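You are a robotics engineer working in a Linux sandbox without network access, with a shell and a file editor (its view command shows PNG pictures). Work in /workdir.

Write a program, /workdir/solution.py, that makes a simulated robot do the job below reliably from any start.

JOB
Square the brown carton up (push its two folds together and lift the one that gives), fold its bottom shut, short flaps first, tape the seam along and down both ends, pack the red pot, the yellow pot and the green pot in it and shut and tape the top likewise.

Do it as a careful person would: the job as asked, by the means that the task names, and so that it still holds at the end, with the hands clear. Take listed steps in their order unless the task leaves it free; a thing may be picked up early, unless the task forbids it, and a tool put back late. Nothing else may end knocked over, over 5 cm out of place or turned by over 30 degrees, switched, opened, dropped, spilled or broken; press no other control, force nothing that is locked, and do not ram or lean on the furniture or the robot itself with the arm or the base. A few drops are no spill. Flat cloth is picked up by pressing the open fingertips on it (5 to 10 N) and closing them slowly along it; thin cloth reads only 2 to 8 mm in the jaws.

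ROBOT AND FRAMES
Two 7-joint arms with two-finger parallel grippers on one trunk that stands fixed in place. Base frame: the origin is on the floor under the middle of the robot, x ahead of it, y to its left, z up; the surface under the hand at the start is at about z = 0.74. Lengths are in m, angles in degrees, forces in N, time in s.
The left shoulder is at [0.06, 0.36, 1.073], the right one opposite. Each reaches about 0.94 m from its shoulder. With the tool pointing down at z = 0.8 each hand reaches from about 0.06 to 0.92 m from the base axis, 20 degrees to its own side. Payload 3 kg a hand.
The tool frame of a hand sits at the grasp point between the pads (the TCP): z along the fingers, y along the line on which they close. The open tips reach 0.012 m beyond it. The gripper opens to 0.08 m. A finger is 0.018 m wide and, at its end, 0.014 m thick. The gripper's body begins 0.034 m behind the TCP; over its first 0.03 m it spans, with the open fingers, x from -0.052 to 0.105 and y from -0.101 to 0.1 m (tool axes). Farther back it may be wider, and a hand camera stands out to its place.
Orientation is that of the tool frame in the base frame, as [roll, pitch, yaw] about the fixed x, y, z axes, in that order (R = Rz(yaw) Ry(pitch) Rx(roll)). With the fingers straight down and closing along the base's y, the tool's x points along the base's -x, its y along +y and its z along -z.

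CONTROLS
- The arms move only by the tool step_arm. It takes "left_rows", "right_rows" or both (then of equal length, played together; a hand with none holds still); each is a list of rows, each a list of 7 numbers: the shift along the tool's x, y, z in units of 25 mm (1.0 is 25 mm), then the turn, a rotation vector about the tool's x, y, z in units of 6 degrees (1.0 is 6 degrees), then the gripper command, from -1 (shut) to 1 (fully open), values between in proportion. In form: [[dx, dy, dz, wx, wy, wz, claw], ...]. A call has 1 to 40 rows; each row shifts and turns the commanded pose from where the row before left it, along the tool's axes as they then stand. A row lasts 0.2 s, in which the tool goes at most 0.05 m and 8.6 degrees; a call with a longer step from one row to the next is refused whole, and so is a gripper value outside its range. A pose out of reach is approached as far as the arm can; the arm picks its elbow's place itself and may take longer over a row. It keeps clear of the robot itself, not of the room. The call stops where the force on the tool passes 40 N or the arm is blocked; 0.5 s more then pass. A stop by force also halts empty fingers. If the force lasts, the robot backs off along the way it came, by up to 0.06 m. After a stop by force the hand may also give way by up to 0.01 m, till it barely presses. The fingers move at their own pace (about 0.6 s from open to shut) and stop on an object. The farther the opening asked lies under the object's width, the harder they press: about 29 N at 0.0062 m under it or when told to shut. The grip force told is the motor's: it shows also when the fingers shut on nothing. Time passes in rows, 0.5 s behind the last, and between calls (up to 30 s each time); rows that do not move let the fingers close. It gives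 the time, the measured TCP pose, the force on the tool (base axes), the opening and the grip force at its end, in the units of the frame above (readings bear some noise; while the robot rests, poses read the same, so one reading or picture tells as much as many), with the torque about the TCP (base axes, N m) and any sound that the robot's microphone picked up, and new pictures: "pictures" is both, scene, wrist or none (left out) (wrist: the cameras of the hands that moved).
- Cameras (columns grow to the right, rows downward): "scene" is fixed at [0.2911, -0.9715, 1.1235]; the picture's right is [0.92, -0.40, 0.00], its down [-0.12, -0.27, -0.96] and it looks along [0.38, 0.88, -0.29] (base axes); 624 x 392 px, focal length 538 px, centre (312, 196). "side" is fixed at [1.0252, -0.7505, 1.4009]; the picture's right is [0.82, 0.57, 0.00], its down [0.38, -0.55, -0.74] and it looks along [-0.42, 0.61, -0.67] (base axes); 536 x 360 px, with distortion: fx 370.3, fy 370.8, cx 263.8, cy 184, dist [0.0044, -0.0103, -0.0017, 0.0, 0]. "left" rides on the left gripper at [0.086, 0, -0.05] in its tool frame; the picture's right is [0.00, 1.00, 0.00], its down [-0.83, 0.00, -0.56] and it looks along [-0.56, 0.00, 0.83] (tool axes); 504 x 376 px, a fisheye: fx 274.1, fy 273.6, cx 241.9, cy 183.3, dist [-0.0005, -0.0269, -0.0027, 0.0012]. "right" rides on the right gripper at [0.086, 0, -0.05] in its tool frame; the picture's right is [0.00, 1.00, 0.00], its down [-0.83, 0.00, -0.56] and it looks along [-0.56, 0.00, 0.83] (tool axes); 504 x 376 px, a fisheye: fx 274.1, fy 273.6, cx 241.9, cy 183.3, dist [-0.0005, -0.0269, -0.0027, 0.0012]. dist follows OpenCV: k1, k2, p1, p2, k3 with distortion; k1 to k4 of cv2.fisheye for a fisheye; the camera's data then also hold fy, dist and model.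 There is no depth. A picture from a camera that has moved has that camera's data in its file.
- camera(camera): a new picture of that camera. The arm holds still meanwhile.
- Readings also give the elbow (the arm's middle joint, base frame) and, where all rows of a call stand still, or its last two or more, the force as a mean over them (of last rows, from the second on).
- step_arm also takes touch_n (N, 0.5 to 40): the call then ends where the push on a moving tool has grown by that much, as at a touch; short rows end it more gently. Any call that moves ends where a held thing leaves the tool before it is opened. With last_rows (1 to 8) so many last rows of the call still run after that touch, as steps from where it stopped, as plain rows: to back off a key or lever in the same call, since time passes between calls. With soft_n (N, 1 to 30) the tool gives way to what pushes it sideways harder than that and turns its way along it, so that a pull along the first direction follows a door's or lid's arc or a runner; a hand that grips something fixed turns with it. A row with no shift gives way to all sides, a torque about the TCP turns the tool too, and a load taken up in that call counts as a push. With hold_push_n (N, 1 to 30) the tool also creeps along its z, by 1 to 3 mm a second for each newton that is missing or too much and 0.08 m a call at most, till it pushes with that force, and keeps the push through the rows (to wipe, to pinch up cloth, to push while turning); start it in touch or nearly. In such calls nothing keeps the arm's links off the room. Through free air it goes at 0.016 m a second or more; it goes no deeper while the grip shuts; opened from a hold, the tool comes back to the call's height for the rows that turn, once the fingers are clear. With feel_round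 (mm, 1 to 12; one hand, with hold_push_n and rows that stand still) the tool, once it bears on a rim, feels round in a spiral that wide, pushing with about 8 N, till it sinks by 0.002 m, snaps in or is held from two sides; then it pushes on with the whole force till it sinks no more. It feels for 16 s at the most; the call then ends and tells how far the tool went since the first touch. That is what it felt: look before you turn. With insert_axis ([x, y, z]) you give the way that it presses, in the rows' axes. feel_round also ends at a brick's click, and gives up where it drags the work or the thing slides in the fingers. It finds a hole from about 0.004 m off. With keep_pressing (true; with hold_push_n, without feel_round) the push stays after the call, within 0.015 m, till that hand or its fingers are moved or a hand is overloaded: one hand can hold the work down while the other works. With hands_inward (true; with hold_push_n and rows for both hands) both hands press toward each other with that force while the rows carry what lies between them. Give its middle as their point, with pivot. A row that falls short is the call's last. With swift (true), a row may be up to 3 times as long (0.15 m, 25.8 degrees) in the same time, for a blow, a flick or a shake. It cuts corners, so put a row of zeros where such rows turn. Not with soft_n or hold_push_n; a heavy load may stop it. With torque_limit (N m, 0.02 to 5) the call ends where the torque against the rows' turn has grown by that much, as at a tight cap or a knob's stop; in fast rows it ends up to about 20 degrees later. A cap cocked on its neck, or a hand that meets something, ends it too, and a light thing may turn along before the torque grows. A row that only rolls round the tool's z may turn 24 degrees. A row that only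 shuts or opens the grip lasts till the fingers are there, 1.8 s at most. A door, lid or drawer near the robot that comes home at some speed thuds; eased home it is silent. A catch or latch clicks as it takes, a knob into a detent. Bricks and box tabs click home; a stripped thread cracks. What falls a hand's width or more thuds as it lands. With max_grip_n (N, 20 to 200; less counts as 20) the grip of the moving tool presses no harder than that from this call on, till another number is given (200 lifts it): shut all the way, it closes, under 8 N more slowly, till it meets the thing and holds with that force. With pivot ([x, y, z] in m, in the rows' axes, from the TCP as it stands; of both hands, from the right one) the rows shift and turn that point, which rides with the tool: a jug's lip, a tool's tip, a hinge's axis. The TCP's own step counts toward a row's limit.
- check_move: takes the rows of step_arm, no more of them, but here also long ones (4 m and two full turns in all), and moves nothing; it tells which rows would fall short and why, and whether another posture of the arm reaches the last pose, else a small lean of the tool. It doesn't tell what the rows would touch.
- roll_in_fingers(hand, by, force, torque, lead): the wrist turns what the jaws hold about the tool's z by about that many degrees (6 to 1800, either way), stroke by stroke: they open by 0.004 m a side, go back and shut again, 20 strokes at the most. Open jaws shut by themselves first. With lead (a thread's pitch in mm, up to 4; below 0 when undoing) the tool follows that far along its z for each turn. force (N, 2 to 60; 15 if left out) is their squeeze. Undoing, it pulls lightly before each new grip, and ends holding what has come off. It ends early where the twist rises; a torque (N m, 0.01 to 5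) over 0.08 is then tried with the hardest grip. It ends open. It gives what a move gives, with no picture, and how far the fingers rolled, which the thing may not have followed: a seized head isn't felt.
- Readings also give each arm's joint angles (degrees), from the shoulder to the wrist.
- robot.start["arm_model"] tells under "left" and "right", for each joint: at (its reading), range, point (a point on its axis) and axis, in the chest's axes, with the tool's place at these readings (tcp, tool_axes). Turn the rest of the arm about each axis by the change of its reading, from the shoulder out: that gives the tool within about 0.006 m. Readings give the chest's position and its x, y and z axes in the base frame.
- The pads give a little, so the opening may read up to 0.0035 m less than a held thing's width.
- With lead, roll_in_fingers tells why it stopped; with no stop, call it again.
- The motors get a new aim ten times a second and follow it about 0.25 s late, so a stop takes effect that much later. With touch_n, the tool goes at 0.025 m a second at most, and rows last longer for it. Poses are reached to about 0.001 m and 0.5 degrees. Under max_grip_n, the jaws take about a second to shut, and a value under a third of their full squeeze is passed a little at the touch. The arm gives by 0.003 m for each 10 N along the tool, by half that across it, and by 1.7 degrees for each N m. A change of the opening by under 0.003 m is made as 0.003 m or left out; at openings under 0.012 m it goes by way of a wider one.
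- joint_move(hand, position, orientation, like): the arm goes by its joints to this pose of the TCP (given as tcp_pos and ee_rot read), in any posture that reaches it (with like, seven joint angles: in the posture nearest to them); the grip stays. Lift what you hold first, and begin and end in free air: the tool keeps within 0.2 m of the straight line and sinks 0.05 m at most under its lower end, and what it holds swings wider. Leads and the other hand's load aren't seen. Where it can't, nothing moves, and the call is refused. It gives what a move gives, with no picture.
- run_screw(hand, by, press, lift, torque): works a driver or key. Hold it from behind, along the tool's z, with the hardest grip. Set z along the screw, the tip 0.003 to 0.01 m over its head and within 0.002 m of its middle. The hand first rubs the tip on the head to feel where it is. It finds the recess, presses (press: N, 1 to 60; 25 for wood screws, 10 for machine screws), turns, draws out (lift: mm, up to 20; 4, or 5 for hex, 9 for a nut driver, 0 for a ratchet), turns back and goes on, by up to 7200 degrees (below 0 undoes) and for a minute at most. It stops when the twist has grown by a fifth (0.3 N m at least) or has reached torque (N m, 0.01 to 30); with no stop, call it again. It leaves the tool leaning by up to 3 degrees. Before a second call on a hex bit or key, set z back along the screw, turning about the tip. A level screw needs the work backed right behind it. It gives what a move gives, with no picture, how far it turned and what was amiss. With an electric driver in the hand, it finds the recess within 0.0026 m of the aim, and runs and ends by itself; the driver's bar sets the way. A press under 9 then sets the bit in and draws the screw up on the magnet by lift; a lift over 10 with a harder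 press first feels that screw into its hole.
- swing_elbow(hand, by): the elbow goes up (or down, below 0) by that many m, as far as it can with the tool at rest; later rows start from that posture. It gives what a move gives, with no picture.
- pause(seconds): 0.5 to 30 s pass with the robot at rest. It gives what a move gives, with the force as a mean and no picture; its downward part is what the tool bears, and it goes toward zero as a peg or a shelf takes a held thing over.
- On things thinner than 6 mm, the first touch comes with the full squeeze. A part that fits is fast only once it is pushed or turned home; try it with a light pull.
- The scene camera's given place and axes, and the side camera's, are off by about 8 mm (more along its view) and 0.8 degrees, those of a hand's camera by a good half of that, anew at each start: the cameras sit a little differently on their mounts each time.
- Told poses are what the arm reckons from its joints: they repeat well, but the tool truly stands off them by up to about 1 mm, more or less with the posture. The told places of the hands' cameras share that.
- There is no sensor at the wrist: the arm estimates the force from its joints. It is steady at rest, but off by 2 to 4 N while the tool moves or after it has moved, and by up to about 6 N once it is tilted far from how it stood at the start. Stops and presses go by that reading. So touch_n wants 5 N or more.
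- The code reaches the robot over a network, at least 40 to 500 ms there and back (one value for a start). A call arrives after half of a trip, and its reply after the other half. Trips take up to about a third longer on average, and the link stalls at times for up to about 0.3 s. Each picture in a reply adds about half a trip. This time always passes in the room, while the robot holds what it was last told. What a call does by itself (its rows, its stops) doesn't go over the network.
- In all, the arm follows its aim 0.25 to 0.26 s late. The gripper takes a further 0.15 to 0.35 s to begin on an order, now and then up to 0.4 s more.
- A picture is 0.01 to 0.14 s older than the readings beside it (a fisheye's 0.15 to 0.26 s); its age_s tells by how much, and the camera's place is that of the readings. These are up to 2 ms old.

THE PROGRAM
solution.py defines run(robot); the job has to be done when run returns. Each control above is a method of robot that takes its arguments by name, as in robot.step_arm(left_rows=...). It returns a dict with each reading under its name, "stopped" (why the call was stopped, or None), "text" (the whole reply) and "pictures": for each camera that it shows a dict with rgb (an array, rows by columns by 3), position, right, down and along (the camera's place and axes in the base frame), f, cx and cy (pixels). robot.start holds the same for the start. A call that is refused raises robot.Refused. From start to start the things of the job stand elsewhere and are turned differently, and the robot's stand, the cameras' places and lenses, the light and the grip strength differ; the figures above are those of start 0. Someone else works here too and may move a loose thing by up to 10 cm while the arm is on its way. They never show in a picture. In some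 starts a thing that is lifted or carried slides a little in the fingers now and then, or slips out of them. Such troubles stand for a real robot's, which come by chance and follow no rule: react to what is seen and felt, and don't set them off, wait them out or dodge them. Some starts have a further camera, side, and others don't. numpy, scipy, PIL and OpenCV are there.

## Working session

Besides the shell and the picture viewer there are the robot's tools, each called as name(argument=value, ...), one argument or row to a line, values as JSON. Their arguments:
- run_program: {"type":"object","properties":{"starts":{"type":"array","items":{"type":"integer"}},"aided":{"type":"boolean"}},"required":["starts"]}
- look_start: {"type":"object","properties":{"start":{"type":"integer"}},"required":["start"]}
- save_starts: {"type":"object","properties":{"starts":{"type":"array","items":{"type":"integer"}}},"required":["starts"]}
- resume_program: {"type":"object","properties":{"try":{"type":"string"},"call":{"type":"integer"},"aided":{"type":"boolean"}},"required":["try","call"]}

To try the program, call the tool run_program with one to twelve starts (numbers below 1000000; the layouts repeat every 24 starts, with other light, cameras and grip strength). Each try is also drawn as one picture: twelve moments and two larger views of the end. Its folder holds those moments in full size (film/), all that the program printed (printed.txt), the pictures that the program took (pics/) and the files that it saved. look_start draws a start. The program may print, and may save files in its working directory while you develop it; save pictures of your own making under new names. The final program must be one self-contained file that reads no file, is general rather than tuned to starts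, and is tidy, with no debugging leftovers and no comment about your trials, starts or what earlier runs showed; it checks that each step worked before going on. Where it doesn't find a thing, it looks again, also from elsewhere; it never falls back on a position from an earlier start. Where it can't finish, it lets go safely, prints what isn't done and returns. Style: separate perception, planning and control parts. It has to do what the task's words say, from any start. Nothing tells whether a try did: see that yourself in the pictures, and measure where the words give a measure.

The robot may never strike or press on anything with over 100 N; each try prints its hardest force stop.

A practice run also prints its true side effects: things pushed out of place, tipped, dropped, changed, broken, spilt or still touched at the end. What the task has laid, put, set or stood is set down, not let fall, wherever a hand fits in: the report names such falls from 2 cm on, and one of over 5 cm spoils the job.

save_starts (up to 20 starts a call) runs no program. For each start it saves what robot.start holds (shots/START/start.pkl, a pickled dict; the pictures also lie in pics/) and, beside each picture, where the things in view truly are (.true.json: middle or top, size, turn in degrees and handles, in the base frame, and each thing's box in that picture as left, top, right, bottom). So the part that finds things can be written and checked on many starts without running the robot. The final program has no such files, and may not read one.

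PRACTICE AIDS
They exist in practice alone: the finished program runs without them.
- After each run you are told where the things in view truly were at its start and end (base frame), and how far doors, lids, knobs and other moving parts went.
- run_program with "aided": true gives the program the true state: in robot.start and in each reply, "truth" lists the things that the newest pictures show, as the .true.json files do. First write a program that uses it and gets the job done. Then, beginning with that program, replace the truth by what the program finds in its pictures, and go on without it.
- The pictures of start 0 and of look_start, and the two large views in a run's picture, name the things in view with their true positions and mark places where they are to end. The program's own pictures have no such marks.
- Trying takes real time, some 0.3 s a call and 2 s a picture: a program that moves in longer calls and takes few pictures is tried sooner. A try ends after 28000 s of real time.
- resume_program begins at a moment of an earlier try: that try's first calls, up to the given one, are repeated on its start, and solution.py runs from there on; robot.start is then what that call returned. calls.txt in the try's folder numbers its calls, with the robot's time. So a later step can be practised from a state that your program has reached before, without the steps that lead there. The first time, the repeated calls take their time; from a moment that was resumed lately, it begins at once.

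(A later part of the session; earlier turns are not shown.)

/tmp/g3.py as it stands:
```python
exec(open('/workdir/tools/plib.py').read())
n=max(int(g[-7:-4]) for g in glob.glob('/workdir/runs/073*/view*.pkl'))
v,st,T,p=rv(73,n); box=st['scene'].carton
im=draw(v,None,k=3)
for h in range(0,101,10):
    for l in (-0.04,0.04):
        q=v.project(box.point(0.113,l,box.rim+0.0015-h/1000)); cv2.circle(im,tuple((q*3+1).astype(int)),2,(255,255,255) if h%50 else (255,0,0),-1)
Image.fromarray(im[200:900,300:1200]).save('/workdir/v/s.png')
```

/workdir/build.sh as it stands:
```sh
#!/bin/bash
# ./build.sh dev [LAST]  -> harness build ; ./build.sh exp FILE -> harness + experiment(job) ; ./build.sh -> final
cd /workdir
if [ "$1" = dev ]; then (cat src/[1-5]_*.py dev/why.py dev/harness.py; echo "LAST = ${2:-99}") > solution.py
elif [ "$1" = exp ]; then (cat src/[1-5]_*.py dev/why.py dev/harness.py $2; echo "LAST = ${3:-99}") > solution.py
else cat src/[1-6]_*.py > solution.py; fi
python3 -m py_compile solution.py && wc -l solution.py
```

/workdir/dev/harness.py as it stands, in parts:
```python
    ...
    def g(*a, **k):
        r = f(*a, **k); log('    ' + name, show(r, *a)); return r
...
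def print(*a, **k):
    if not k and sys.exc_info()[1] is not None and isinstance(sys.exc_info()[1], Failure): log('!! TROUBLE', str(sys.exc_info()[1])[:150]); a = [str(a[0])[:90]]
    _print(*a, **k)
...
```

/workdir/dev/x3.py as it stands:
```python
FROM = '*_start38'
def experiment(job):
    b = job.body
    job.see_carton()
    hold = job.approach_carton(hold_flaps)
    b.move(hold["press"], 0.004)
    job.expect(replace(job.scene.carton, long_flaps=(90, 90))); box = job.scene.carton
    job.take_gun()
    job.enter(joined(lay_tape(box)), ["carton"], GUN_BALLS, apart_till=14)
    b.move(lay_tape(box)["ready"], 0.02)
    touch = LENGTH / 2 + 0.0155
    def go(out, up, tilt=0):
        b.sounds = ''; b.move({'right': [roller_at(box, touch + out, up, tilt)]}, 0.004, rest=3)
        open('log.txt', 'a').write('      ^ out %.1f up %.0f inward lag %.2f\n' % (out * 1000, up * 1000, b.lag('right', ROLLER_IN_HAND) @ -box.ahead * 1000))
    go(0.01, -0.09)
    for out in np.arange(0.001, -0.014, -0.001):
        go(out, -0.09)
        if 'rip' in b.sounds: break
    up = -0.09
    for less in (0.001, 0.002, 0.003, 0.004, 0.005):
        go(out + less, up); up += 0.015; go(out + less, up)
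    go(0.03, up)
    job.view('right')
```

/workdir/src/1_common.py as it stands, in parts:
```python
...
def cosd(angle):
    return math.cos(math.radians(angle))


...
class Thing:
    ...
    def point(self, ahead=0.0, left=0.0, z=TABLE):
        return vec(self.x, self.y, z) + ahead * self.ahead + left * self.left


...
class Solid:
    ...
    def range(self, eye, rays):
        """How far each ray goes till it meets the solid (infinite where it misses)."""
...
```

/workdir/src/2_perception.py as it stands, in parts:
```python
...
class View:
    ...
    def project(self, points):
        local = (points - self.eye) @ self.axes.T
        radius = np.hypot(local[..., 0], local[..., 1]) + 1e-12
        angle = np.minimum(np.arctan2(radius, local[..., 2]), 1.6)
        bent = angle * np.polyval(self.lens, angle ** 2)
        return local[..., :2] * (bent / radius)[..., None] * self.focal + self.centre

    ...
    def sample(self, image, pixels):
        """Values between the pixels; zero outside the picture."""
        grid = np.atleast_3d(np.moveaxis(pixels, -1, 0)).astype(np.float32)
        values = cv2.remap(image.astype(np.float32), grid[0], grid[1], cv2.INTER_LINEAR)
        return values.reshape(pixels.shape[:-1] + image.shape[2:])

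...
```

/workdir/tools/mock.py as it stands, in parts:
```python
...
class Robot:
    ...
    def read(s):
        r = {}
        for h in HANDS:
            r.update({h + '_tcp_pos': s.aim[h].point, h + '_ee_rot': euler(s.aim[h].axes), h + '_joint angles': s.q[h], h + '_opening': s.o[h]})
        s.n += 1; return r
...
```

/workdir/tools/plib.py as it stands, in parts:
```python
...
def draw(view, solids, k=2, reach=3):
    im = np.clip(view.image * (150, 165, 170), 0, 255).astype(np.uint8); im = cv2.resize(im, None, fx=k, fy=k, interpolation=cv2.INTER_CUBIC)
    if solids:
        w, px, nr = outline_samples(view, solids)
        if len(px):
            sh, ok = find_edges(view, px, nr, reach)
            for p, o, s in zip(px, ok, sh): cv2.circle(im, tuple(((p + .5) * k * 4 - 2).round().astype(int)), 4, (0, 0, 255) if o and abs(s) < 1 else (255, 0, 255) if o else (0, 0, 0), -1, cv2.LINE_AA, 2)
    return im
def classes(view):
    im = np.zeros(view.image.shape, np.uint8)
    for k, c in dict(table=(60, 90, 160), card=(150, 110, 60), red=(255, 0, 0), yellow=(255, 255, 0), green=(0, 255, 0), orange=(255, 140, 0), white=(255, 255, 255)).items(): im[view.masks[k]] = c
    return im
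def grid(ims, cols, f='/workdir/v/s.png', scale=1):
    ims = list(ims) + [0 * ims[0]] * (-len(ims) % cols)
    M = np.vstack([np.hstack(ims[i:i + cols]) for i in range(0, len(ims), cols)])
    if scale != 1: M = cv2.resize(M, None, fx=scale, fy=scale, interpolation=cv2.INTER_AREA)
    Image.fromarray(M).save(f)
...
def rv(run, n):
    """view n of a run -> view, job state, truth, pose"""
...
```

```bash
cd /workdir; cat runs/073*/log.txt | cut -c1-200; python3 /tmp/g3.py
```

```text
 #161 379s  r lag[0.9 -0.3 -0.4] F[-0 0 -6] o22.0 roller[ 0.7 -0.5 -0.4] snap 
  #161 FAIL joint_move the robot refused a move: it found no way there; nothing moved REFUSED right {'left': [10.0, 25.0, 30.0, 110.0, -17.0, 49.0, 27.0], 'right': [-36.0, 42.0, 60.0, 88.0, 74.0, 42.0
 INHAND red ta [-31.  17.   1.] tilt 0 #165 cam r #166 389s ["lower"], 0.015) r lag[0.6 -0.4 -0.4] F[-1 0 -3] o22.0 roller[ 0.5 -0.8 -0.2]  
 #167 391s settle(plan["set"]) r lag[0.1 -0.1 -0.8] F[-2 0 -3] o22.0 roller[-0.  -0.5 -0.8]  
 #168 393s grip(hand, plan["off"][hand][0].opening) r lag[0.1 0.4 -0.5] F[-2 0 0] o59.8 roller[-0.  -0.  -0.5]  G0
 #169 395s ["off"], 0.02) r lag[0.2 0.4 -0.1] F[-1 1 -1] o59.8   
 #174 cam r
```

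View /workdir/v/s.png

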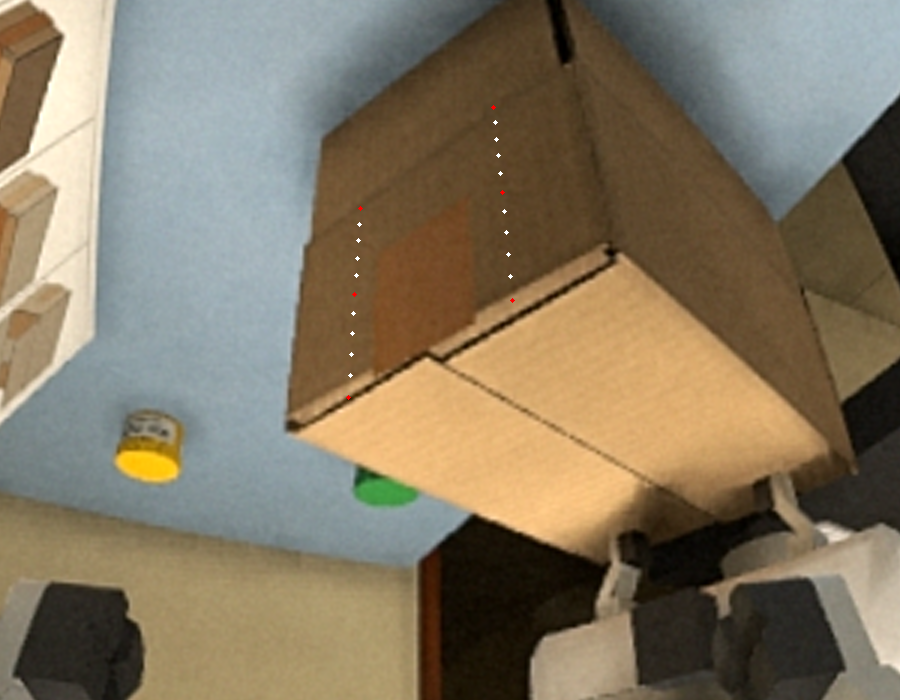

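```bash
cd /workdir; python3 - <<'E'
s=open('dev/x3.py').read()
a=s.index("    go(0.01, -0.09)")
s=s[:a]+'''    go(0.01, -0.056)
    for out in np.arange(0.0, -0.014, -0.001):
        for up in (-0.056, -0.04, -0.056):
            go(out, up)
            if 'rip' in b.sounds: break
        if 'rip' in b.sounds: break
    for less in (0.001, 0.002, 0.003):
        go(out + less, up); up += 0.014; go(out + less, up)
'''
open('dev/x3.py','w').write(s)
E
./build.sh exp dev/x3.py
```

```text
2143 solution.py
```

resume_program(
  try="073_start38",
  call=160,
  aided=true,
)

```text
start 38: the program ran to its end; ended at 362 s after 42 calls; force stops 0; side effects: mail carton back bottom is still touched; mail carton front bottom is still touched; mail gun is still touched; picture: runs/074_start38/film.png
truly, at the start (base frame, m): brown carton middle [0.669, -0.077, 0.742], turned -87.0 degrees; red pot middle [0.574, 0.103, 0.76], turned -87.0 degrees; brown carton inside top [0.625, -0.079, 0.818], turned -87.0 degrees; yellow pot middle [0.799, 0.314, 0.76], turned 32.0 degrees; green pot middle [0.725, 0.152, 0.76], turned -157.0 degrees; brown carton back bottom flap middle [0.588, -0.231, 0.751], turned to 0.0 degrees (shut 90.0, open 0.0); brown carton front bottom flap middle [0.581, -0.081, 0.742], turned to 0.0 degrees (shut 90.0, open 0.0); brown carton left bottom flap middle [0.583, -0.046, 0.748], turned to 0.0 degrees (shut 90.0, open 0.0); brown carton right bottom flap middle [0.593, -0.266, 0.744], turned to -0.0 degrees (shut 90.0, open 0.0); brown carton back wall middle [0.676, -0.227, 0.751], turned to 178.0 degrees (shut 90.0, open 0.0); brown carton left wall middle [0.668, -0.042, 0.748], turned to 2.0 degrees (shut 90.0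, open 0.0); brown carton right wall middle [0.678, -0.262, 0.744], turned to 2.0 degrees (shut 90.0, open 0.0); brown carton back top flap middle [0.765, -0.223, 0.751], turned to 0.0 degrees (shut 90.0, open 0.0); brown carton front top flap middle [0.758, -0.073, 0.742], turned to 0.0 degrees (shut 90.0, open 0.0); brown carton left top flap middle [0.753, -0.038, 0.748], turned to 0.0 degrees (shut 90.0, open 0.0); brown carton right top flap middle [0.763, -0.258, 0.744], turned to -0.0 degrees (shut 90.0, open 0.0)
truly, at the end (base frame, m): brown carton middle [0.651, 0.011, 0.866], turned 158.0 degrees; red pot middle [0.526, 0.235, 0.76], turned -87.0 degrees; brown carton inside top [0.622, -0.06, 0.911], turned 158.0 degrees; yellow pot middle [0.799, 0.314, 0.76], turned 32.0 degrees; green pot middle [0.6, 0.28, 0.76], turned -157.0 degrees; brown carton right bottom flap middle [0.55, -0.032, 0.913], turned to 90.0 degrees (shut 90.0, open 0.0); red tape gun middle [0.782, -0.124, 1.06], turned -176.0 degrees; brown carton right wall middle [0.515, -0.016, 0.866], turned to 87.4 degrees (shut 90.0, open 0.0); brown carton back bottom flap middle [0.601, -0.093, 0.917], turned to 90.3 degrees (shut 90.0, open 0.0); brown carton front bottom flap middle [0.636, -0.024, 0.917], turned to 90.3 degrees (shut 90.0, open 0.0); brown carton back wall middle [0.587, -0.128, 0.866], turned to 92.6 degrees (shut 90.0, open 0.0); brown carton right top flap middle [0.515, -0.016, 0.781], turned to -0.0 degrees (shut 90.0, open 0.0); brown carton left bottom flap middle [0.688, -0.085, 0.913], turned to 90.0 degrees (shut 90.0, open 0.0); brown carton back top flap middle [0.587, -0.128, 0.778], turned to 1.0 degrees (shut 90.0, open 0.0); brown carton front top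 flap middle [0.65, 0.011, 0.778], turned to 1.2 degrees (shut 90.0, open 0.0); brown carton left wall middle [0.722, -0.101, 0.866], turned to 87.4 degrees (shut 90.0, open 0.0)
truly, parts that move: brown carton back bottom flap turns from 90 (shut) to 0 (open) degrees: 0 at the start, 0 to 90.3 on the way, 90.3 at the end; brown carton front bottom flap turns from 90 (shut) to 0 (open) degrees: 0 at the start, 0 to 90.3 on the way, 90.3 at the end; brown carton left bottom flap turns from 90 (shut) to 0 (open) degrees: 0 at the start, 0 to 90 on the way, 90 at the end; brown carton right bottom flap turns from 90 (shut) to 0 (open) degrees: -0 at the start, -0 to 90 on the way, 90 at the end; brown carton back wall turns from 90 (shut) to 0 (open) degrees: 178 at the start, 92.6 to 178 on the way, 92.6 at the end; brown carton left wall turns from 90 (shut) to 0 (open) degrees: 2 at the start, 2 to 87.4 on the way, 87.4 at the end; brown carton right wall turns from 90 (shut) to 0 (open) degrees: 2 at the start, 2 to 87.4 on the way, 87.4 at the end; brown carton back top flap turns from 90 (shut) to 0 (open) degrees: 0 at the start, 0 to 1.7 on the way, 1 at the end
```

```bash
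cd /workdir; cat runs/074*/log.txt | cut -c1-200 | paste -sd' ' | sed 's/ #/\n#/g' | sed 's/r lag\[[^]]*\]//' | cut -c1-150 | tail -32
```

```text
#166 cam r ov0.98
#167 298s creep(list(plan.values())[1]) l lag[-0.2 -0.2 -0.3] F[-2 -1 2] o70.0    
#168 cam l
#169 cam r ov0.98
#170 302s  l lag[-0.2 1.4 -8.1] F[-4 1 21] o68.9    
#173 cam r ov0.96    find_gun T(0.7336 -0.4758 -6.9) | [[0.732, -0.476, 0.769]] -7.0 
#174 313s creep(plan["grip"])  F[-0 0 0] o59.8    
#175 cam r ov1.00
#176 316s grip(hand, 0)  F[-2 1 0] o22.0   G44  INHAND red ta [-31.  17.   0.] tilt 0
#177 cam r
#178 318s ["lift"], 0.025)  F[-0 1 -4] o22.0 roller[ 0.7 -0.7  0.6]       handle_width 131.0  INHAND red ta [-31.  18.   0.] tilt 0
#179 cam r    handle_width 130.0  
#179 FAIL joint_move the robot refused a move: it found no way there; nothing moved REFUSED right {'left': [10.0, 25.0, 31.0, 110.0, -17.0, 49.0, 28.0
#183 327s   F[0 1 -5] o22.0 roller[ 0.2  0.2 -0.5]   
#184 329s   F[0 0 -5] o22.0 roller[0.1 0.5 0. ]         ^ out 10.0 up -56 inward lag 0.15 
#185 331s   F[-1 -0 -7] o22.0 roller[-0.3  0.7 -0.4]         ^ out 0.0 up -56 inward lag 0.55 
#186 333s   F[1 -1 -7] o22.0 roller[-0.2 -0.  -0.2]         ^ out 0.0 up -40 inward lag 0.14 
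#187 336s   F[1 -0 -5] o22.0 roller[-0.4  0.4  0.3]         ^ out 0.0 up -56 inward lag 0.56 
#188 337s   F[2 -1 -5] o22.0 roller[-1.5  0.6 -0. ]         ^ out -1.0 up -56 inward lag 1.58 
#189 339s   F[2 -0 -6] o22.0 roller[-1.3  0.5 -0.1]         ^ out -1.0 up -40 inward lag 1.35 
#190 341s   F[2 -0 -5] o22.0 roller[-1.6  0.5  0.1]         ^ out -1.0 up -56 inward lag 1.63 
#191 343s   F[3 -2 -6] o22.0 roller[-2.2  1.3 -0.2]         ^ out -2.0 up -56 inward lag 2.53 
#192 345s   F[2 -1 -7] o22.0 roller[-2.1  1.4  0.8]         ^ out -2.0 up -40 inward lag 2.45 
#193 347s   F[2 -0 -5] o22.0 roller[-2.2  1.1  0.5]         ^ out -2.0 up -56 inward lag 2.45 
#194 349s   F[4 -1 -6] o22.0 roller[-3.   1.2  0.2]         ^ out -3.0 up -56 inward lag 3.22 
#195 351s   F[2 -3 -6] o22.0 roller[-3.1  1.6  0.5] rip        ^ out -3.0 up -40 inward lag 3.48 
#196 353s   F[3 -2 -6] o22.0 roller[-2.1  1.3  0.1]         ^ out -2.0 up -40 inward lag 2.45 
#197 355s   F[2 -1 -6] o22.0 roller[-1.8  1.3  0.6]         ^ out -2.0 up -26 inward lag 2.20 
#198 356s   F[1 -0 -7] o22.0 roller[-1.2  0.5 -0. ]         ^ out -1.0 up -26 inward lag 1.27 
#199 358s   F[1 0 -7] o22.0 roller[-1.   0.4 -0.2]         ^ out -1.0 up -12 inward lag 1.03 
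#200 360s   F[1 -0 -7] o22.0 roller[-0.  -0.  -0.1]         ^ out 0.0 up -12 inward lag 0.03 
#201 362s   F[-0 0 -7] o22.0 roller[ 1.2 -0.1 -0.4]         ^ out 0.0 up 2 inward lag -1.19
```

```bash
cd /workdir; for r in 063_start41 063_start34 063_start39 064_start41 ; do echo $r; grep -A9 '"ready"' runs/$r/log.txt | sed 's/r lag\[[^]]*\]//' | cut -c1-130 | grep -v "begin\|seam\|hold\[" | head -18; done
```

```text
063_start41
 #223 327s lay_tape(box)["ready"], 0.02)  F[0 -3 -4] o22.0 roller[ 0.9 -0.3 -0.7]  
 #224 329s way_for(out), 0.004)  F[5 -5 -5] o22.4 roller[-3.9  2.9  0.4]  
 #225 330s way_for(out), 0.004)  F[4 -6 -6] o22.6 roller[-3.8  3.3  0.1]  
 #226 331s way_for(out), 0.004)  F[4 -6 -5] o22.8 roller[-4.6  3.5  0.9]  
 #227 336s lay_tape(box, far)["rise"], 0.005, rest  F[-0 -4 -4] o22.0 roller[ 1.  -0.3  0.2]  
 #228 338s way_for(out), 0.004)  F[1 -3 15] o22.0 roller[-0.7 -1.3 -6.8] rip 
--
 #311 465s lay_tape(box)["ready"], 0.02)  F[-0 -2 -5] o22.0 roller[ 1.2  0.5 -0. ]  
 #312 467s way_for(out), 0.004)  F[4 -5 -5] o22.6 roller[-3.5  2.6 -0.1]  
 #313 468s way_for(out), 0.004)  F[4 -5 -4] o22.8 roller[-3.7  3.   0.6]  
 #314 469s way_for(out), 0.004)  F[4 -5 -5] o23.2 roller[-3.5  2.8  0.5]  
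 #315 470s way_for(out), 0.004)  F[4 -6 -5] o23.4 roller[-4.3  3.3  0.5]  
 #316 471s way_for(out), 0.004)  F[5 -6 -5] o23.6 roller[-4.3  3.5  0.6]  
 #317 472s way_for(out), 0.004)  F[4 -6 -5] o23.8 roller[-4.   2.9  0.3]  
 #318 473s way_for(out), 0.004)  F[4 -5 -4] o24.0 roller[-4.1  3.3  0.8]  
 #319 474s way_for(out), 0.004)  F[4 -6 -5] o24.2 roller[-4.7  3.5  0.4]  
 #320 479s lay_tape(box, far)["rise"], 0.005, rest  F[0 -3 -6] o22.0 roller[ 0.6 -0.1 -0.2] rip, rip 
--
063_start34
 #222 355s lay_tape(box)["ready"], 0.02)  F[-1 2 -2] o22.0 roller[ 0.1  0.1 -0.2]  
 #223 357s way_for(out), 0.004)  F[2 -0 -2] o22.0 roller[-4.4  3.1  0.3]  
 #224 358s way_for(out), 0.004)  F[3 -0 -2] o22.4 roller[-4.6  3.2  0.8]  
 #225 363s lay_tape(box, far)["rise"], 0.005, rest  F[-0 2 -1] o22.0 roller[ 0.2  0.2 -0.3]  
 #226 365s way_for(out), 0.004)  F[0 2 16] o22.0 roller[-1.  -0.9 -5.9] rip 
--
 #306 496s lay_tape(box)["ready"], 0.02)  F[-1 2 -3] o22.0 roller[0.6 0.1 0.1]  
 #307 498s way_for(out), 0.004)  F[2 -0 -2] o22.0 roller[-4.2  3.2  0.1] rip 
 #308 499s way_for(out), 0.004)  F[3 -0 -2] o22.4 roller[-4.9  3.2  0.7]  
 #309 504s lay_tape(box, far)["rise"], 0.005, rest  F[1 1 -2] o22.0 roller[ 1.1  0.  -0.7]  
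 #310 506s way_for(out), 0.004)  F[0 1 16] o22.0 roller[-0.6 -1.9 -5.8] snap, rip 
--
 #391 636s lay_tape(box)["ready"], 0.02)  F[-1 2 -2] o22.0 roller[ 0.4  0.  -0.6]  
 #392 638s way_for(out), 0.004)  F[2 0 -3] o22.0 roller[-4.3  2.9  0.2]  
 #393 639s way_for(out), 0.004)  F[3 0 -2] o22.4 roller[-4.3  2.8  0.7]  
 #394 640s way_for(out), 0.004)  F[3 0 -3] o22.4 roller[-4.3  2.7  0.2]  
 #395 641s way_for(out), 0.004)  F[3 -0 -3] o22.8 roller[-4.2  2.3  0.4] rip 
 #396 642s way_for(out), 0.004)  F[2 1 -3] o23.2 roller[-4.2  2.4  0.4]  
063_start39
 #221 356s lay_tape(box)["ready"], 0.02)  F[-0 0 -5] o22.1 roller[ 0.9  0.4 -0.3]  
 #222 358s way_for(out), 0.004)  F[4 -0 -5] o22.3 roller[-4.3  3.9  0.6] rip 
 #223 363s lay_tape(box, far)["rise"], 0.005, rest  F[-0 0 -5] o22.1 roller[ 0.7 -0.4 -0. ] rip, rip 
 #224 365s way_for(out), 0.004)  F[-0 -1 12] o21.8 roller[-0.6 -0.4 -6.8] rip 
 #232 390s ["round"], 0.005, 6)  F[-0 1 -4] o21.8 roller[ 1.6 -0.2 -0.2]  
--
 #498 837s lay_tape(box)["ready"], 0.02)  F[-1 2 -5] o22.1 roller[ 0.5  0.3 -0.5]  
 #499 839s way_for(out), 0.004)  F[3 -1 -5] o22.1 roller[-5.1  2.9  0.5] rip 
 #500 844s lay_tape(box, far)["rise"], 0.005, rest  F[0 1 -4] o22.1 roller[ 0.9 -0.1  0.5] rip 
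 #501 846s way_for(out), 0.004)  F[1 1 12] o21.8 roller[-0.8 -0.9 -6.8] rip 
 #509 871s ["round"], 0.005, 6)  F[-1 0 -3] o21.8 roller[ 0.9  0.5 -0.3]  
064_start41
 #224 331s lay_tape(box)["ready"], 0.02)  F[-1 -4 -5] o22.0 roller[ 0.5  0.2 -0.6]  
 #225 333s way_for(out), 0.004)  F[3 -5 -5] o22.4 roller[-4.5  2.8  0.4]  
 #226 334s way_for(out), 0.004)  F[3 -6 -6] o22.4 roller[-4.7  2.8  0.9]  
 #227 335s way_for(out), 0.004)  F[4 -5 -6] o22.6 roller[-4.6  3.1  0.3]  
 #228 336s way_for(out), 0.004)  F[4 -6 -5] o22.6 roller[-4.5  3.3  0.9]  
 #229 337s way_for(out), 0.004)  F[3 -5 -5] o22.8 roller[-5.1  3.5  0.6]  
 #230 342s lay_tape(box, far)["rise"], 0.005, rest  F[1 -3 -5] o22.0 roller[ 0.9  0.5 -0.1] rip, rip 
 #231 344s way_for(out), 0.004)  F[1 -3 18] o22.0 roller[-1.2 -2.4 -9.8] rip 
 #232 345s way_for(out), 0.004)  F[2 -2 11] o22.0 roller[-1.  -2.4 -6.4]  
```

```bash
cd /workdir; cat > /tmp/g3.py <<'E'
exec(open('/workdir/tools/plib.py').read())
def endview(run, n, side, k=4):
    v,st,T,p=rv(run,n); box=st['scene'].carton
    hs=np.arange(0.03,-0.11,-0.0005); ls=np.arange(-0.08,0.08,0.0005)
    P=np.array([[box.point(side*0.113+l*cosd(box.skew),l,box.rim+0.0015+h) if h<0 else box.point(side*(0.113-h)+l*cosd(box.skew),l,box.rim+0.003) for l in ls] for h in hs])
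    im=v.sample(v.image,v.project(P)); im=np.clip(im/np.percentile(im[70:],90)*200,0,255).astype(np.uint8).copy()
    for h in range(0,101,10): cv2.line(im,(0,60+2*h),(25 if h%50 else 50,60+2*h),(255,255,255),1)
    return im
if __name__=='__main__':
    n=max(int(g[-7:-4]) for g in glob.glob('/workdir/runs/073*/view*.pkl'))
    grid([endview(73,n,1),endview((65,41),418,1),endview((65,41),413,-1)],3)
E
python3 /tmp/g3.py
```

```text
(no output)
```

View /workdir/v/s.png

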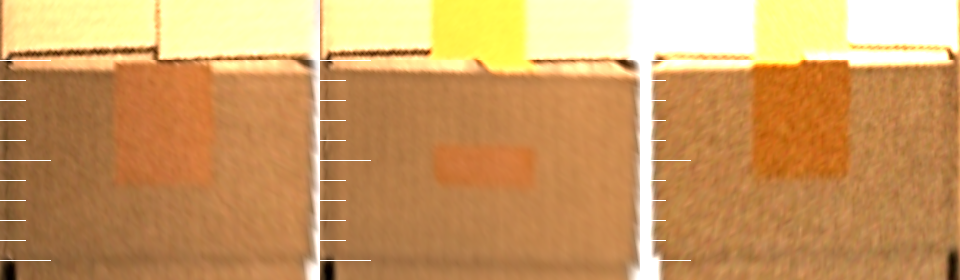

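```bash
cd /workdir; for s in 26 28 29 31 36 38 39 41 34 42; do echo -n "$s: "; sed -n '/== 7 /,/== 8 /p' runs/063_start$s/log.txt | grep -o "rw=[0-9]*" | tr '\n' ' '; echo -n " | "; sed -n '/== 9 /,$p' runs/063_start$s/log.txt | grep -o "rw=[0-9]*" | uniq | tr '\n' ' ';  sed -n '/== 15 /,$p' runs/063_start$s/log.txt | grep -m1 find_carton | cut -c18-150; done; grep -o "handle_width [0-9.]*" runs/063_start{26,28,29,31,32,36,39,42,34}/log.txt | awk -F'[/: ]' '{a[$2]=a[$2]" "$NF} END{for(k in a) print k, a[k]}'
```

```text
26: rw=89 rw=89  | rw=89 cam r ov0.99    find_carton B(0.6118 -0.0598 -17.0 90.1 1.0 37/39 92/92) | front [0.633, 0.015, 0.792] yaw -17.0 tilt 90 M [ 0.6115 -
28: rw=87 rw=88  | rw=87 rw=89 cam r ov0.99    find_carton B(0.6228 -0.0527 -19.0 90.1 1.0 36/38 92/92) | front [0.646, 0.02, 0.792] yaw -19.0 tilt 90 M [ 0.622 -0.
29: rw=88 rw=88  | rw=88 cam r ov0.99    find_carton B(0.6179 -0.0545 -18.8 90.2 1.0 38/38 92/92) | front [0.641, 0.019, 0.792] yaw -19.0 tilt 90 M [ 0.6175 -
31: rw=89 rw=89 rw=89 rw=89 rw=89 rw=89  | rw=89 cam r ov0.99    find_carton B(0.6062 -0.0489 -21.2 90.1 1.0 37/36 92/92) | front [0.633, 0.023, 0.792] yaw -21.0 tilt 90 M [ 0.6065 -
36: rw=89 rw=89  | rw=89 rw=90 cam r ov0.99    find_carton B(0.6389 -0.0486 -20.4 90.0 1.0 36/37 92/92) | front [0.666, 0.022, 0.792] yaw -21.0 tilt 90 M [ 0.6395 -
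38: rw=87 rw=87  | rw=87 rw=89 cam r ov0.99    find_carton B(0.6246 -0.0516 -17.8 90.2 1.0 37/37 92/92) | front [0.646, 0.022, 0.792] yaw -18.0 tilt 90 M [ 0.624  -
39: rw=89 rw=89  | rw=89 rw=90 cam r ov0.99    find_carton B(0.6198 -0.0494 -21.3 90.1 1.0 36/36 92/92) | front [0.647, 0.022, 0.792] yaw -21.0 tilt 90 M [ 0.6195 -
41: rw=87 rw=87 rw=87 rw=87 rw=87 rw=87  | rw=87 rw=89 cam r ov0.99    find_carton B(0.6226 -0.0509 -17.1 90.1 1.0 36/38 92/92) | front [0.644, 0.023, 0.792] yaw -17.0 tilt 90 M [ 0.622 -0
34: rw=87 rw=87 rw=87 rw=87 rw=88 rw=88 rw=88 rw=87 rw=87  | rw=87 rw=89 cam r ov0.99    find_carton B(0.5889 -0.0345 -18.5 90.1 1.0 34/39 92/92) | front [0.611, 0.039, 0.792] yaw -19.0 tilt 90 M [ 0.588 -0
42: rw=87 rw=87  | rw=87 rw=88 cam r ov0.99    find_carton B(0.6211 -0.0499 -20.3 90.2 1.0 38/38 92/92) | front [0.644, 0.023, 0.792] yaw -20.0 tilt 90 M [ 0.6195 -
063_start39  139.0 137.5 140.0 135.5 135.5 136.0 137.0 141.0
063_start31  140.0 139.0 142.0 146.0 145.5 139.5 139.0 141.5 144.5 144.5
063_start32  158.0 158.0 162.5
063_start42  119.0 117.0 120.0 119.0 117.5 120.5 119.0 117.0 120.0 119.0 118.0 121.0 118.5 117.0 120.0 119.5 117.0 121.0
063_start34  127.0 127.0 135.0 129.5 127.0 131.0 128.0 127.0 130.0 126.5 168.5 129.0 128.5 128.0 127.0 131.0 127.0 126.0 131.0 129.0 127.5 150.5
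063_start26  132.5 132.0 134.0 131.0 131.0 134.0
063_start36  132.0 131.5 133.0 131.5 131.0 132.0
063_start28  149.0 149.0 150.0 147.5 146.5 149.0
063_start29  154.0 153.0 154.0 154.0 152.0 154.0
```

```bash
cd /workdir; sed -n '/== 7 /,$p' runs/063_start32/log.txt | sed 's/r lag\[[^]]*\]//' | grep -v "low score\|REFUSED" | cut -c1-170 | head -32; echo; sed -n '/== 7 /,$p' runs/063_start31/log.txt | grep -v "low score\|REFUSED" | grep "INHAND red ta\|TROUBLE\|MOVED red ta\|thud\|find_gun" | sed 's/r lag\[[^]]*\]//' | cut -c1-170 | head -40
```

```text
== 7 tape the bottom call 135
 #136 cam l #137 cam r ov0.99    find_carton B(0.6181 -0.0600 -22.2 87.7 0.0 42/44 92/92) | front [0.649, 0.01, 0.866] yaw 158.0 tilt 90 M [ 0.6175 -0.06    0.917 ] bb=44
 #138 cam l #139 cam r    taped 0.00
 #142 cam r ov0.95    find_gun T(0.6507 -0.4895 9.8) | [[0.65, -0.489, 0.769]] 10.0
 #143 268s creep(plan["grip"])  F[-3 -0 1] o59.7   
 #144 cam r ov0.99 #145 271s grip(hand, 0)  F[-4 0 2] o22.0   G22
 INHAND red ta [-30.  17.  -0.] tilt 0 #146 cam r #147 274s ["lift"], 0.025)  F[-2 1 -3] o22.0 roller[ 0.9 -0.2  1.4]  
    handle_width 158.0
 INHAND red ta [-31.  18.  -0.] tilt 0 #148 cam r    handle_width 158.0
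 INHAND red ta [-30.  17.  -0.] tilt 0 #151 cam l ov0.99 #152 282s creep(list(plan.values())[1]) l lag[-0.5 0.2 0.1] F[0 -2 1] o69.9 roller[ 0.2 -0.   0.6]  
 INHAND red ta [-30.  17.  -0.] tilt 0 #153 cam l ov0.99 #154 285s hold["press"], 0.008) l lag[-0.3 1.3 -9.4] F[-3 1 19] o68.1 roller[ 0.6 -0.1  0.3]  
 INHAND red ta [-31.  18.  -0.] tilt 90 #157 cam r    handle_width 162.5
  #158 FAIL step_arm a move was cut short: stopped in row 4 (right hand): the held thing left the tool; the commanded pose is now the measured one
!! TROUBLE a move was cut short: stopped in row 4 (right hand): the held thing left the tool; the commanded pose is now the measured one
 #159 296s grip(hand, pose.opening) l lag[0.1 0.5 -3.2] F[-1 0 7] o79.2   G0
 #160 298s {hand: [back, shifted(back, np.clip(1.0 l lag[-0.5 -0.8 4.5] F[1 -1 -0] o79.5   
 #164 cam l #165 cam r ov0.97    find_carton B(0.6173 -0.0610 -22.0 86.9 0.0 87/86 92/92) | front [0.649, 0.01, 0.866] yaw 158.0 tilt 90 M [ 0.6175 -0.06    0.917 ] bb=53
 #166 cam l #167 cam r ov0.60    find_gun None | [[1.014, -0.338, 0.772]] 119.0
 #171 cam l #172 cam r    find_gun None | [[1.014, -0.338, 0.772]] 119.0
    find_gun None | [[1.014, -0.338, 0.772]] 119.0
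 #178 cam r ov0.61    find_gun None | [[1.014, -0.338, 0.772]] 119.0
 ov0.61    find_gun None | [[1.014, -0.338, 0.772]] 119.0
!! TROUBLE the tape gun is not to be seen
 #181 cam l #182 cam r ov0.98    find_carton B(0.6174 -0.0604 -22.1 88.0 0.0 54/55 92/92) | front [0.649, 0.01, 0.866] yaw 158.0 tilt 90 M [ 0.6175 -0.06    0.917 ] bb=53
 #183 cam l #184 cam r    find_gun None | [[1.014, -0.338, 0.772]] 119.0
 #188 cam l #189 cam r    find_gun None | [[1.014, -0.338, 0.772]] 119.0
    find_gun None | [[1.014, -0.338, 0.772]] 119.0
 #195 cam r    find_gun None | [[1.014, -0.338, 0.772]] 119.0
    find_gun None | [[1.014, -0.338, 0.772]] 119.0
!! TROUBLE the tape gun is not to be seen
 #198 cam l #199 cam r ov0.98    find_carton B(0.6174 -0.0603 -22.1 87.5 0.0 51/53 92/92) | front [0.649, 0.01, 0.866] yaw 158.0 tilt 90 M [ 0.6175 -0.06    0.917 ] bb=53
 #200 cam l #201 cam r    find_gun None | [[1.014, -0.338, 0.772]] 119.0

 #189 cam r ov0.97    find_gun T(0.6512 -0.5884 9.9) | [[0.65, -0.589, 0.769]] 10.0
 INHAND red ta [-29.  17.   0.] tilt 0 #193 cam r #194 322s ["lift"], 0.025)  F[-0 -0 -3] o21.8 roller[ 0.9 -0.3  2.3]  
 INHAND red ta [-29.  17.  -0.] tilt 0 #195 cam r    handle_width 139.0
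 INHAND red ta [-30.  17.  -0.] tilt 0 #198 cam l ov0.98 #199 330s creep(list(plan.values())[1]) l lag[-0.1 0.2 -0.2] F[1 0 1] o70.0 roller[ 0.5 -0.3 -0.2]  
 INHAND red ta [-30.  17.  -0.] tilt 0 #200 cam l ov0.99 #201 332s hold["press"], 0.008) l lag[-0.6 1.7 -9.4] F[-1 0 20] o68.6 roller[ 0.6 -0.5 -0.7]  
 INHAND red ta [-30.  18.  -1.] tilt 90 #204 cam r    handle_width 142.0
 INHAND red ta [-29.  17.   1.] tilt 0 #225 cam r  #226 FAIL step_arm a move was cut short: stopped in row 4 (right hand): the held thing left the tool; the commanded pos
!! TROUBLE a move was cut short: stopped in row 4 (right hand): the held thing left the tool; the commanded pose is now the measured one
 #232 cam l #233 cam r ov0.74    find_gun None | [[0.746, -0.762, 0.769]] 74.0
 #237 cam l #238 cam r ov0.90    find_gun T(0.7465 -0.7594 73.5) | [[0.746, -0.762, 0.769]] 74.0
 #264 cam r ov0.95    find_gun T(0.7465 -0.7602 73.4) | [[0.746, -0.762, 0.769]] 74.0
 INHAND red ta [-29.  17.   0.] tilt 0 #268 cam r  #269 FAIL step_arm a move was cut short: stopped in row 9 (right hand): the held thing left the tool; the commanded pos
!! TROUBLE a move was cut short: stopped in row 9 (right hand): the held thing left the tool; the commanded pose is now the measured one
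 #274 cam l #275 cam r ov0.70    find_gun None | [[0.745, -0.761, 0.769]] 74.0
 #279 cam l #280 cam r ov0.87    find_gun T(0.7377 -0.7694 65.9) | [[0.745, -0.761, 0.769]] 74.0
 #306 cam r ov0.94    find_gun T(0.7378 -0.7704 65.7) | [[0.737, -0.772, 0.769]] 66.0
 INHAND red ta [-28.  17.  -1.] tilt 0 #310 cam r #311 508s ["lift"], 0.025)  F[-0 0 -2] o21.8 roller[-0.8  0.5  0.6]  
 INHAND red ta [-29.  18.  -1.] tilt 0 #312 cam r    handle_width 145.5
 INHAND red ta [-29.  17.  -1.] tilt 0 #315 cam r #316 516s ["lower"], 0.015)  F[-0 0 -3] o21.8 roller[ 0.1  0.1 -0.8]  
!! TROUBLE a move was cut short: stopped in row 8 (left hand): the held thing left the tool; the commanded pose is now the measured one
 #500 cam r ov0.96    find_gun T(0.6509 -0.5876 9.6) | [[0.649, -0.589, 0.769]] 10.0
 INHAND red ta [-29.  17.   0.] tilt 0 #504 cam r #505 843s ["lift"], 0.025)  F[-0 -1 -2] o21.8 roller[0.1 0.4 1.5]  
 INHAND red ta [-29.  17.   0.] tilt 0 #506 cam r    handle_width 139.0
 INHAND red ta [-29.  17.   1.] tilt 0 #509 cam l ov1.00 #510 851s creep(list(plan.values())[1]) l lag[0.2 0.2 -1.1] F[1 -1 4] o70.3 roller[ 0.  -0.   1.4]  
 INHAND red ta [-29.  17.   1.] tilt 0 #511 cam l ov0.98 #512 853s hold["press"], 0.008) l lag[-0.9 0.7 -9.5] F[-3 3 21] o69.0 roller[ 0.4 -0.1  1. ]  
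 INHAND red ta [-30.  18.   0.] tilt 90 #516 cam r    handle_width 141.5
 INHAND red ta [-30.  16.   1.] tilt 0 #538 cam r  #539 FAIL step_arm a move was cut short: stopped in row 11 (right hand): the held thing left the tool; the commanded po
!! TROUBLE a move was cut short: stopped in row 11 (right hand): the held thing left the tool; the commanded pose is now the measured one
 #545 cam l #546 cam r ov0.90    find_gun T(0.6696 -0.6419 27.9) | [[0.67, -0.647, 0.769]] 28.0
 #563 cam r ov0.96    find_gun T(0.6707 -0.6462 28.1) | [[0.67, -0.647, 0.769]] 28.0
 INHAND red ta [-29.  18.  -1.] tilt 0 #567 cam r #568 964s ["lift"], 0.025)  F[1 -0 -3] o21.8 roller[0.3 0.7 1.3]  
 INHAND red ta [-30.  17.  -0.] tilt 0 #569 cam r    handle_width 144.5
 INHAND red ta [-30.  16.  -1.] tilt 0 #572 cam r #573 971s ["lower"], 0.015)  F[-0 -0 -3] o21.8 roller[-0.2  0.5  0.3]  
```

```bash
cd /workdir; cat > /tmp/g2.py <<'E'
exec(open('/workdir/tools/plib.py').read())
ims=[]
for n in (167,178):
    v,st,T,p=rv((63,32),n); ims.append(draw(v,None,k=1)); print(n, T['red tape gun'], T.get('leaflet'), st['scene'].room)
grid(ims,2,scale=1.2)
E
python3 /tmp/g2.py; grep -c . runs/063_start32/log.txt; grep -h "left the tool" -B3 runs/06[0-3]*/log.txt runs/05[6-9]*/log.txt | grep -o "#[0-9]* [0-9]*s [^ ]*\|FAIL.*row [0-9]* ([a-z]* hand)" | tail -60 | paste -sd' ' | sed 's/FAIL step_arm a move was cut short: stopped in/=>/g; s/hand) /hand)\n/g'
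```

```text
167 {'name': 'red tape gun', 'centre': [0.97, -0.256, 0.789], 'size': [0.307, 0.125, 0.058], 'yaw': 119.0, 'tilt': 90, 'foot_top_z': [0.676, 0.903], 'handles': [[1.014, -0.338, 0.772]]} None Room(edge=np.float64(0.5250000000000002), left=np.float64(0.5349999999999631), right=np.float64(-0.8000000000000085), leaflet=Thing(x=np.float64(1.0035240911821015), y=np.float64(-0.13040793581461588), yaw=np.float64(0.16914866277698945)))
178 {'name': 'red tape gun', 'centre': [0.97, -0.256, 0.789], 'size': [0.307, 0.125, 0.058], 'yaw': 119.0, 'tilt': 90, 'foot_top_z': [0.676, 0.903], 'handles': [[1.014, -0.338, 0.772]]} None Room(edge=np.float64(0.5250000000000002), left=np.float64(0.5349999999999631), right=np.float64(-0.8000000000000085), leaflet=Thing(x=np.float64(1.0035240911821015), y=np.float64(-0.13040793581461588), yaw=np.float64(0.16914866277698945)))
109
#57 82s creep(plan["grip"]) #59 85s grip(hand, => row 3 (left hand)
#230 358s creep(plan["grip"]) #232 361s grip(hand, => row 7 (right hand)
#528 778s creep(plan["grip"]) #530 781s grip(hand, => row 5 (left hand)
#312 610s creep(plan["grip"]) #314 613s grip(hand, => row 5 (left hand)
#220 386s ["cut"], #221 390s ["off"], #222 392s hold["off"]) => row 4 (right hand)
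#265 451s creep(plan["grip"]) #267 453s grip(hand, => row 9 (right hand)
#377 626s creep(plan["grip"]) #379 629s grip(hand, => row 8 (left hand)
#533 908s ["cut"], #534 912s ["off"], #535 914s hold["off"]) => row 11 (right hand)
#152 282s creep(list(plan.values())[1]) #154 285s hold["press"], => row 4 (right hand)
#522 859s creep(plan["grip"]) #524 861s grip(hand, => row 5 (left hand)
#377 646s creep(plan["grip"]) #379 648s grip(hand, => row 5 (left hand)
#79 119s creep(plan["grip"]) #80 121s grip(hand, #82 122s ["lift"], => row 4 (left hand)
```

View /workdir/v/s.png

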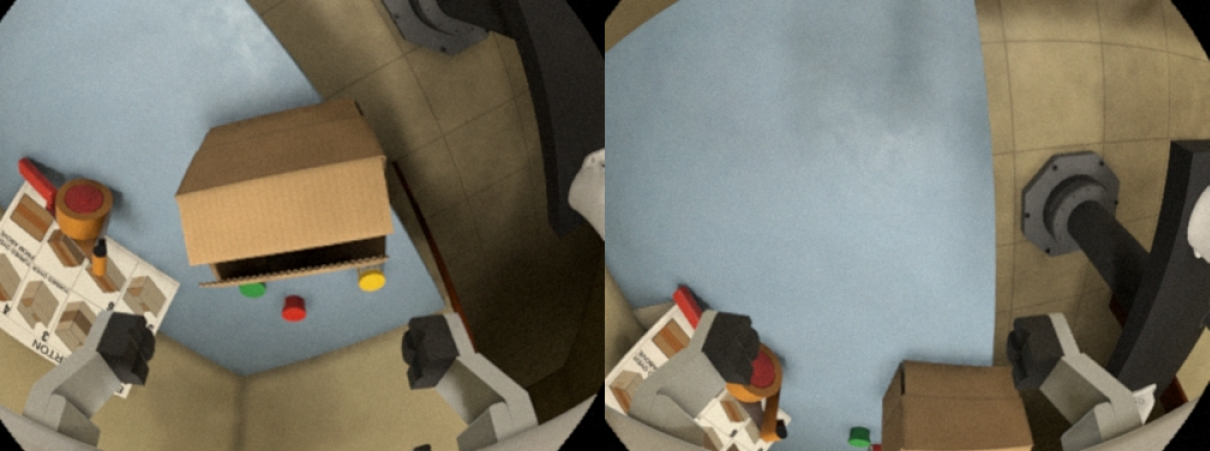

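```bash
cd /workdir; cat > /tmp/g2.py <<'E'
exec(open('/workdir/tools/plib.py').read())
ims=[]; cl=[]
for n in (275,277,281):
    v,st,T,p=rv((65,41),n); ims.append(draw(v,None,k=1)); cl.append(classes(v))
grid(ims+cl,3,scale=0.8)
E
python3 /tmp/g2.py; grep -h "INHAND red ta" runs/06[0-5]*/log.txt runs/05[5-9]*/log.txt | grep -o "red ta \[[^]]*\] tilt [0-9]*" | sort | uniq -c | sort -k1 -n -r | awk '{$1=$1};1' | tail -32 | paste -sd'|'
```

```text
1 red ta [-29. 19. -1.] tilt 1|1 red ta [-29. 19. -0.] tilt 0|1 red ta [-29. 19. 3.] tilt 6|1 red ta [-29. 19. 0.] tilt 0|1 red ta [-29. 18. -0.] tilt 90|1 red ta [-29. 18. -0.] tilt 1|1 red ta [-29. 18. 3.] tilt 6|1 red ta [-29. 18. 3.] tilt 5|1 red ta [-29. 18. 1.] tilt 3|1 red ta [-29. 18. 1.] tilt 2|1 red ta [-29. 18. 0.] tilt 1|1 red ta [-29. 18. 0.] tilt 0|1 red ta [-29. 17. -1.] tilt 90|1 red ta [-29. 17. -0.] tilt 90|1 red ta [-29. 17. 4.] tilt 6|1 red ta [-29. 17. 3.] tilt 95|1 red ta [-29. 17. 3.] tilt 94|1 red ta [-29. 17. 2.] tilt 92|1 red ta [-29. 17. 1.] tilt 1|1 red ta [-29. 16. 1.] tilt 90|1 red ta [-29. 16. 1.] tilt 0|1 red ta [-28. 19. -0.] tilt 0|1 red ta [-28. 18. -1.] tilt 1|1 red ta [-28. 18. -0.] tilt 2|1 red ta [-28. 18. -0.] tilt 1|1 red ta [-28. 18. 6.] tilt 12|1 red ta [-28. 18. 0.] tilt 0|1 red ta [-28. 17. 1.] tilt 92|1 red ta [-28. 17. 1.] tilt 0|1 red ta [-25. 15. 4.] tilt 7|1 red ta [-25. 3. 4.] tilt 7|1 red ta [-25. 2. 3.] tilt 5
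```

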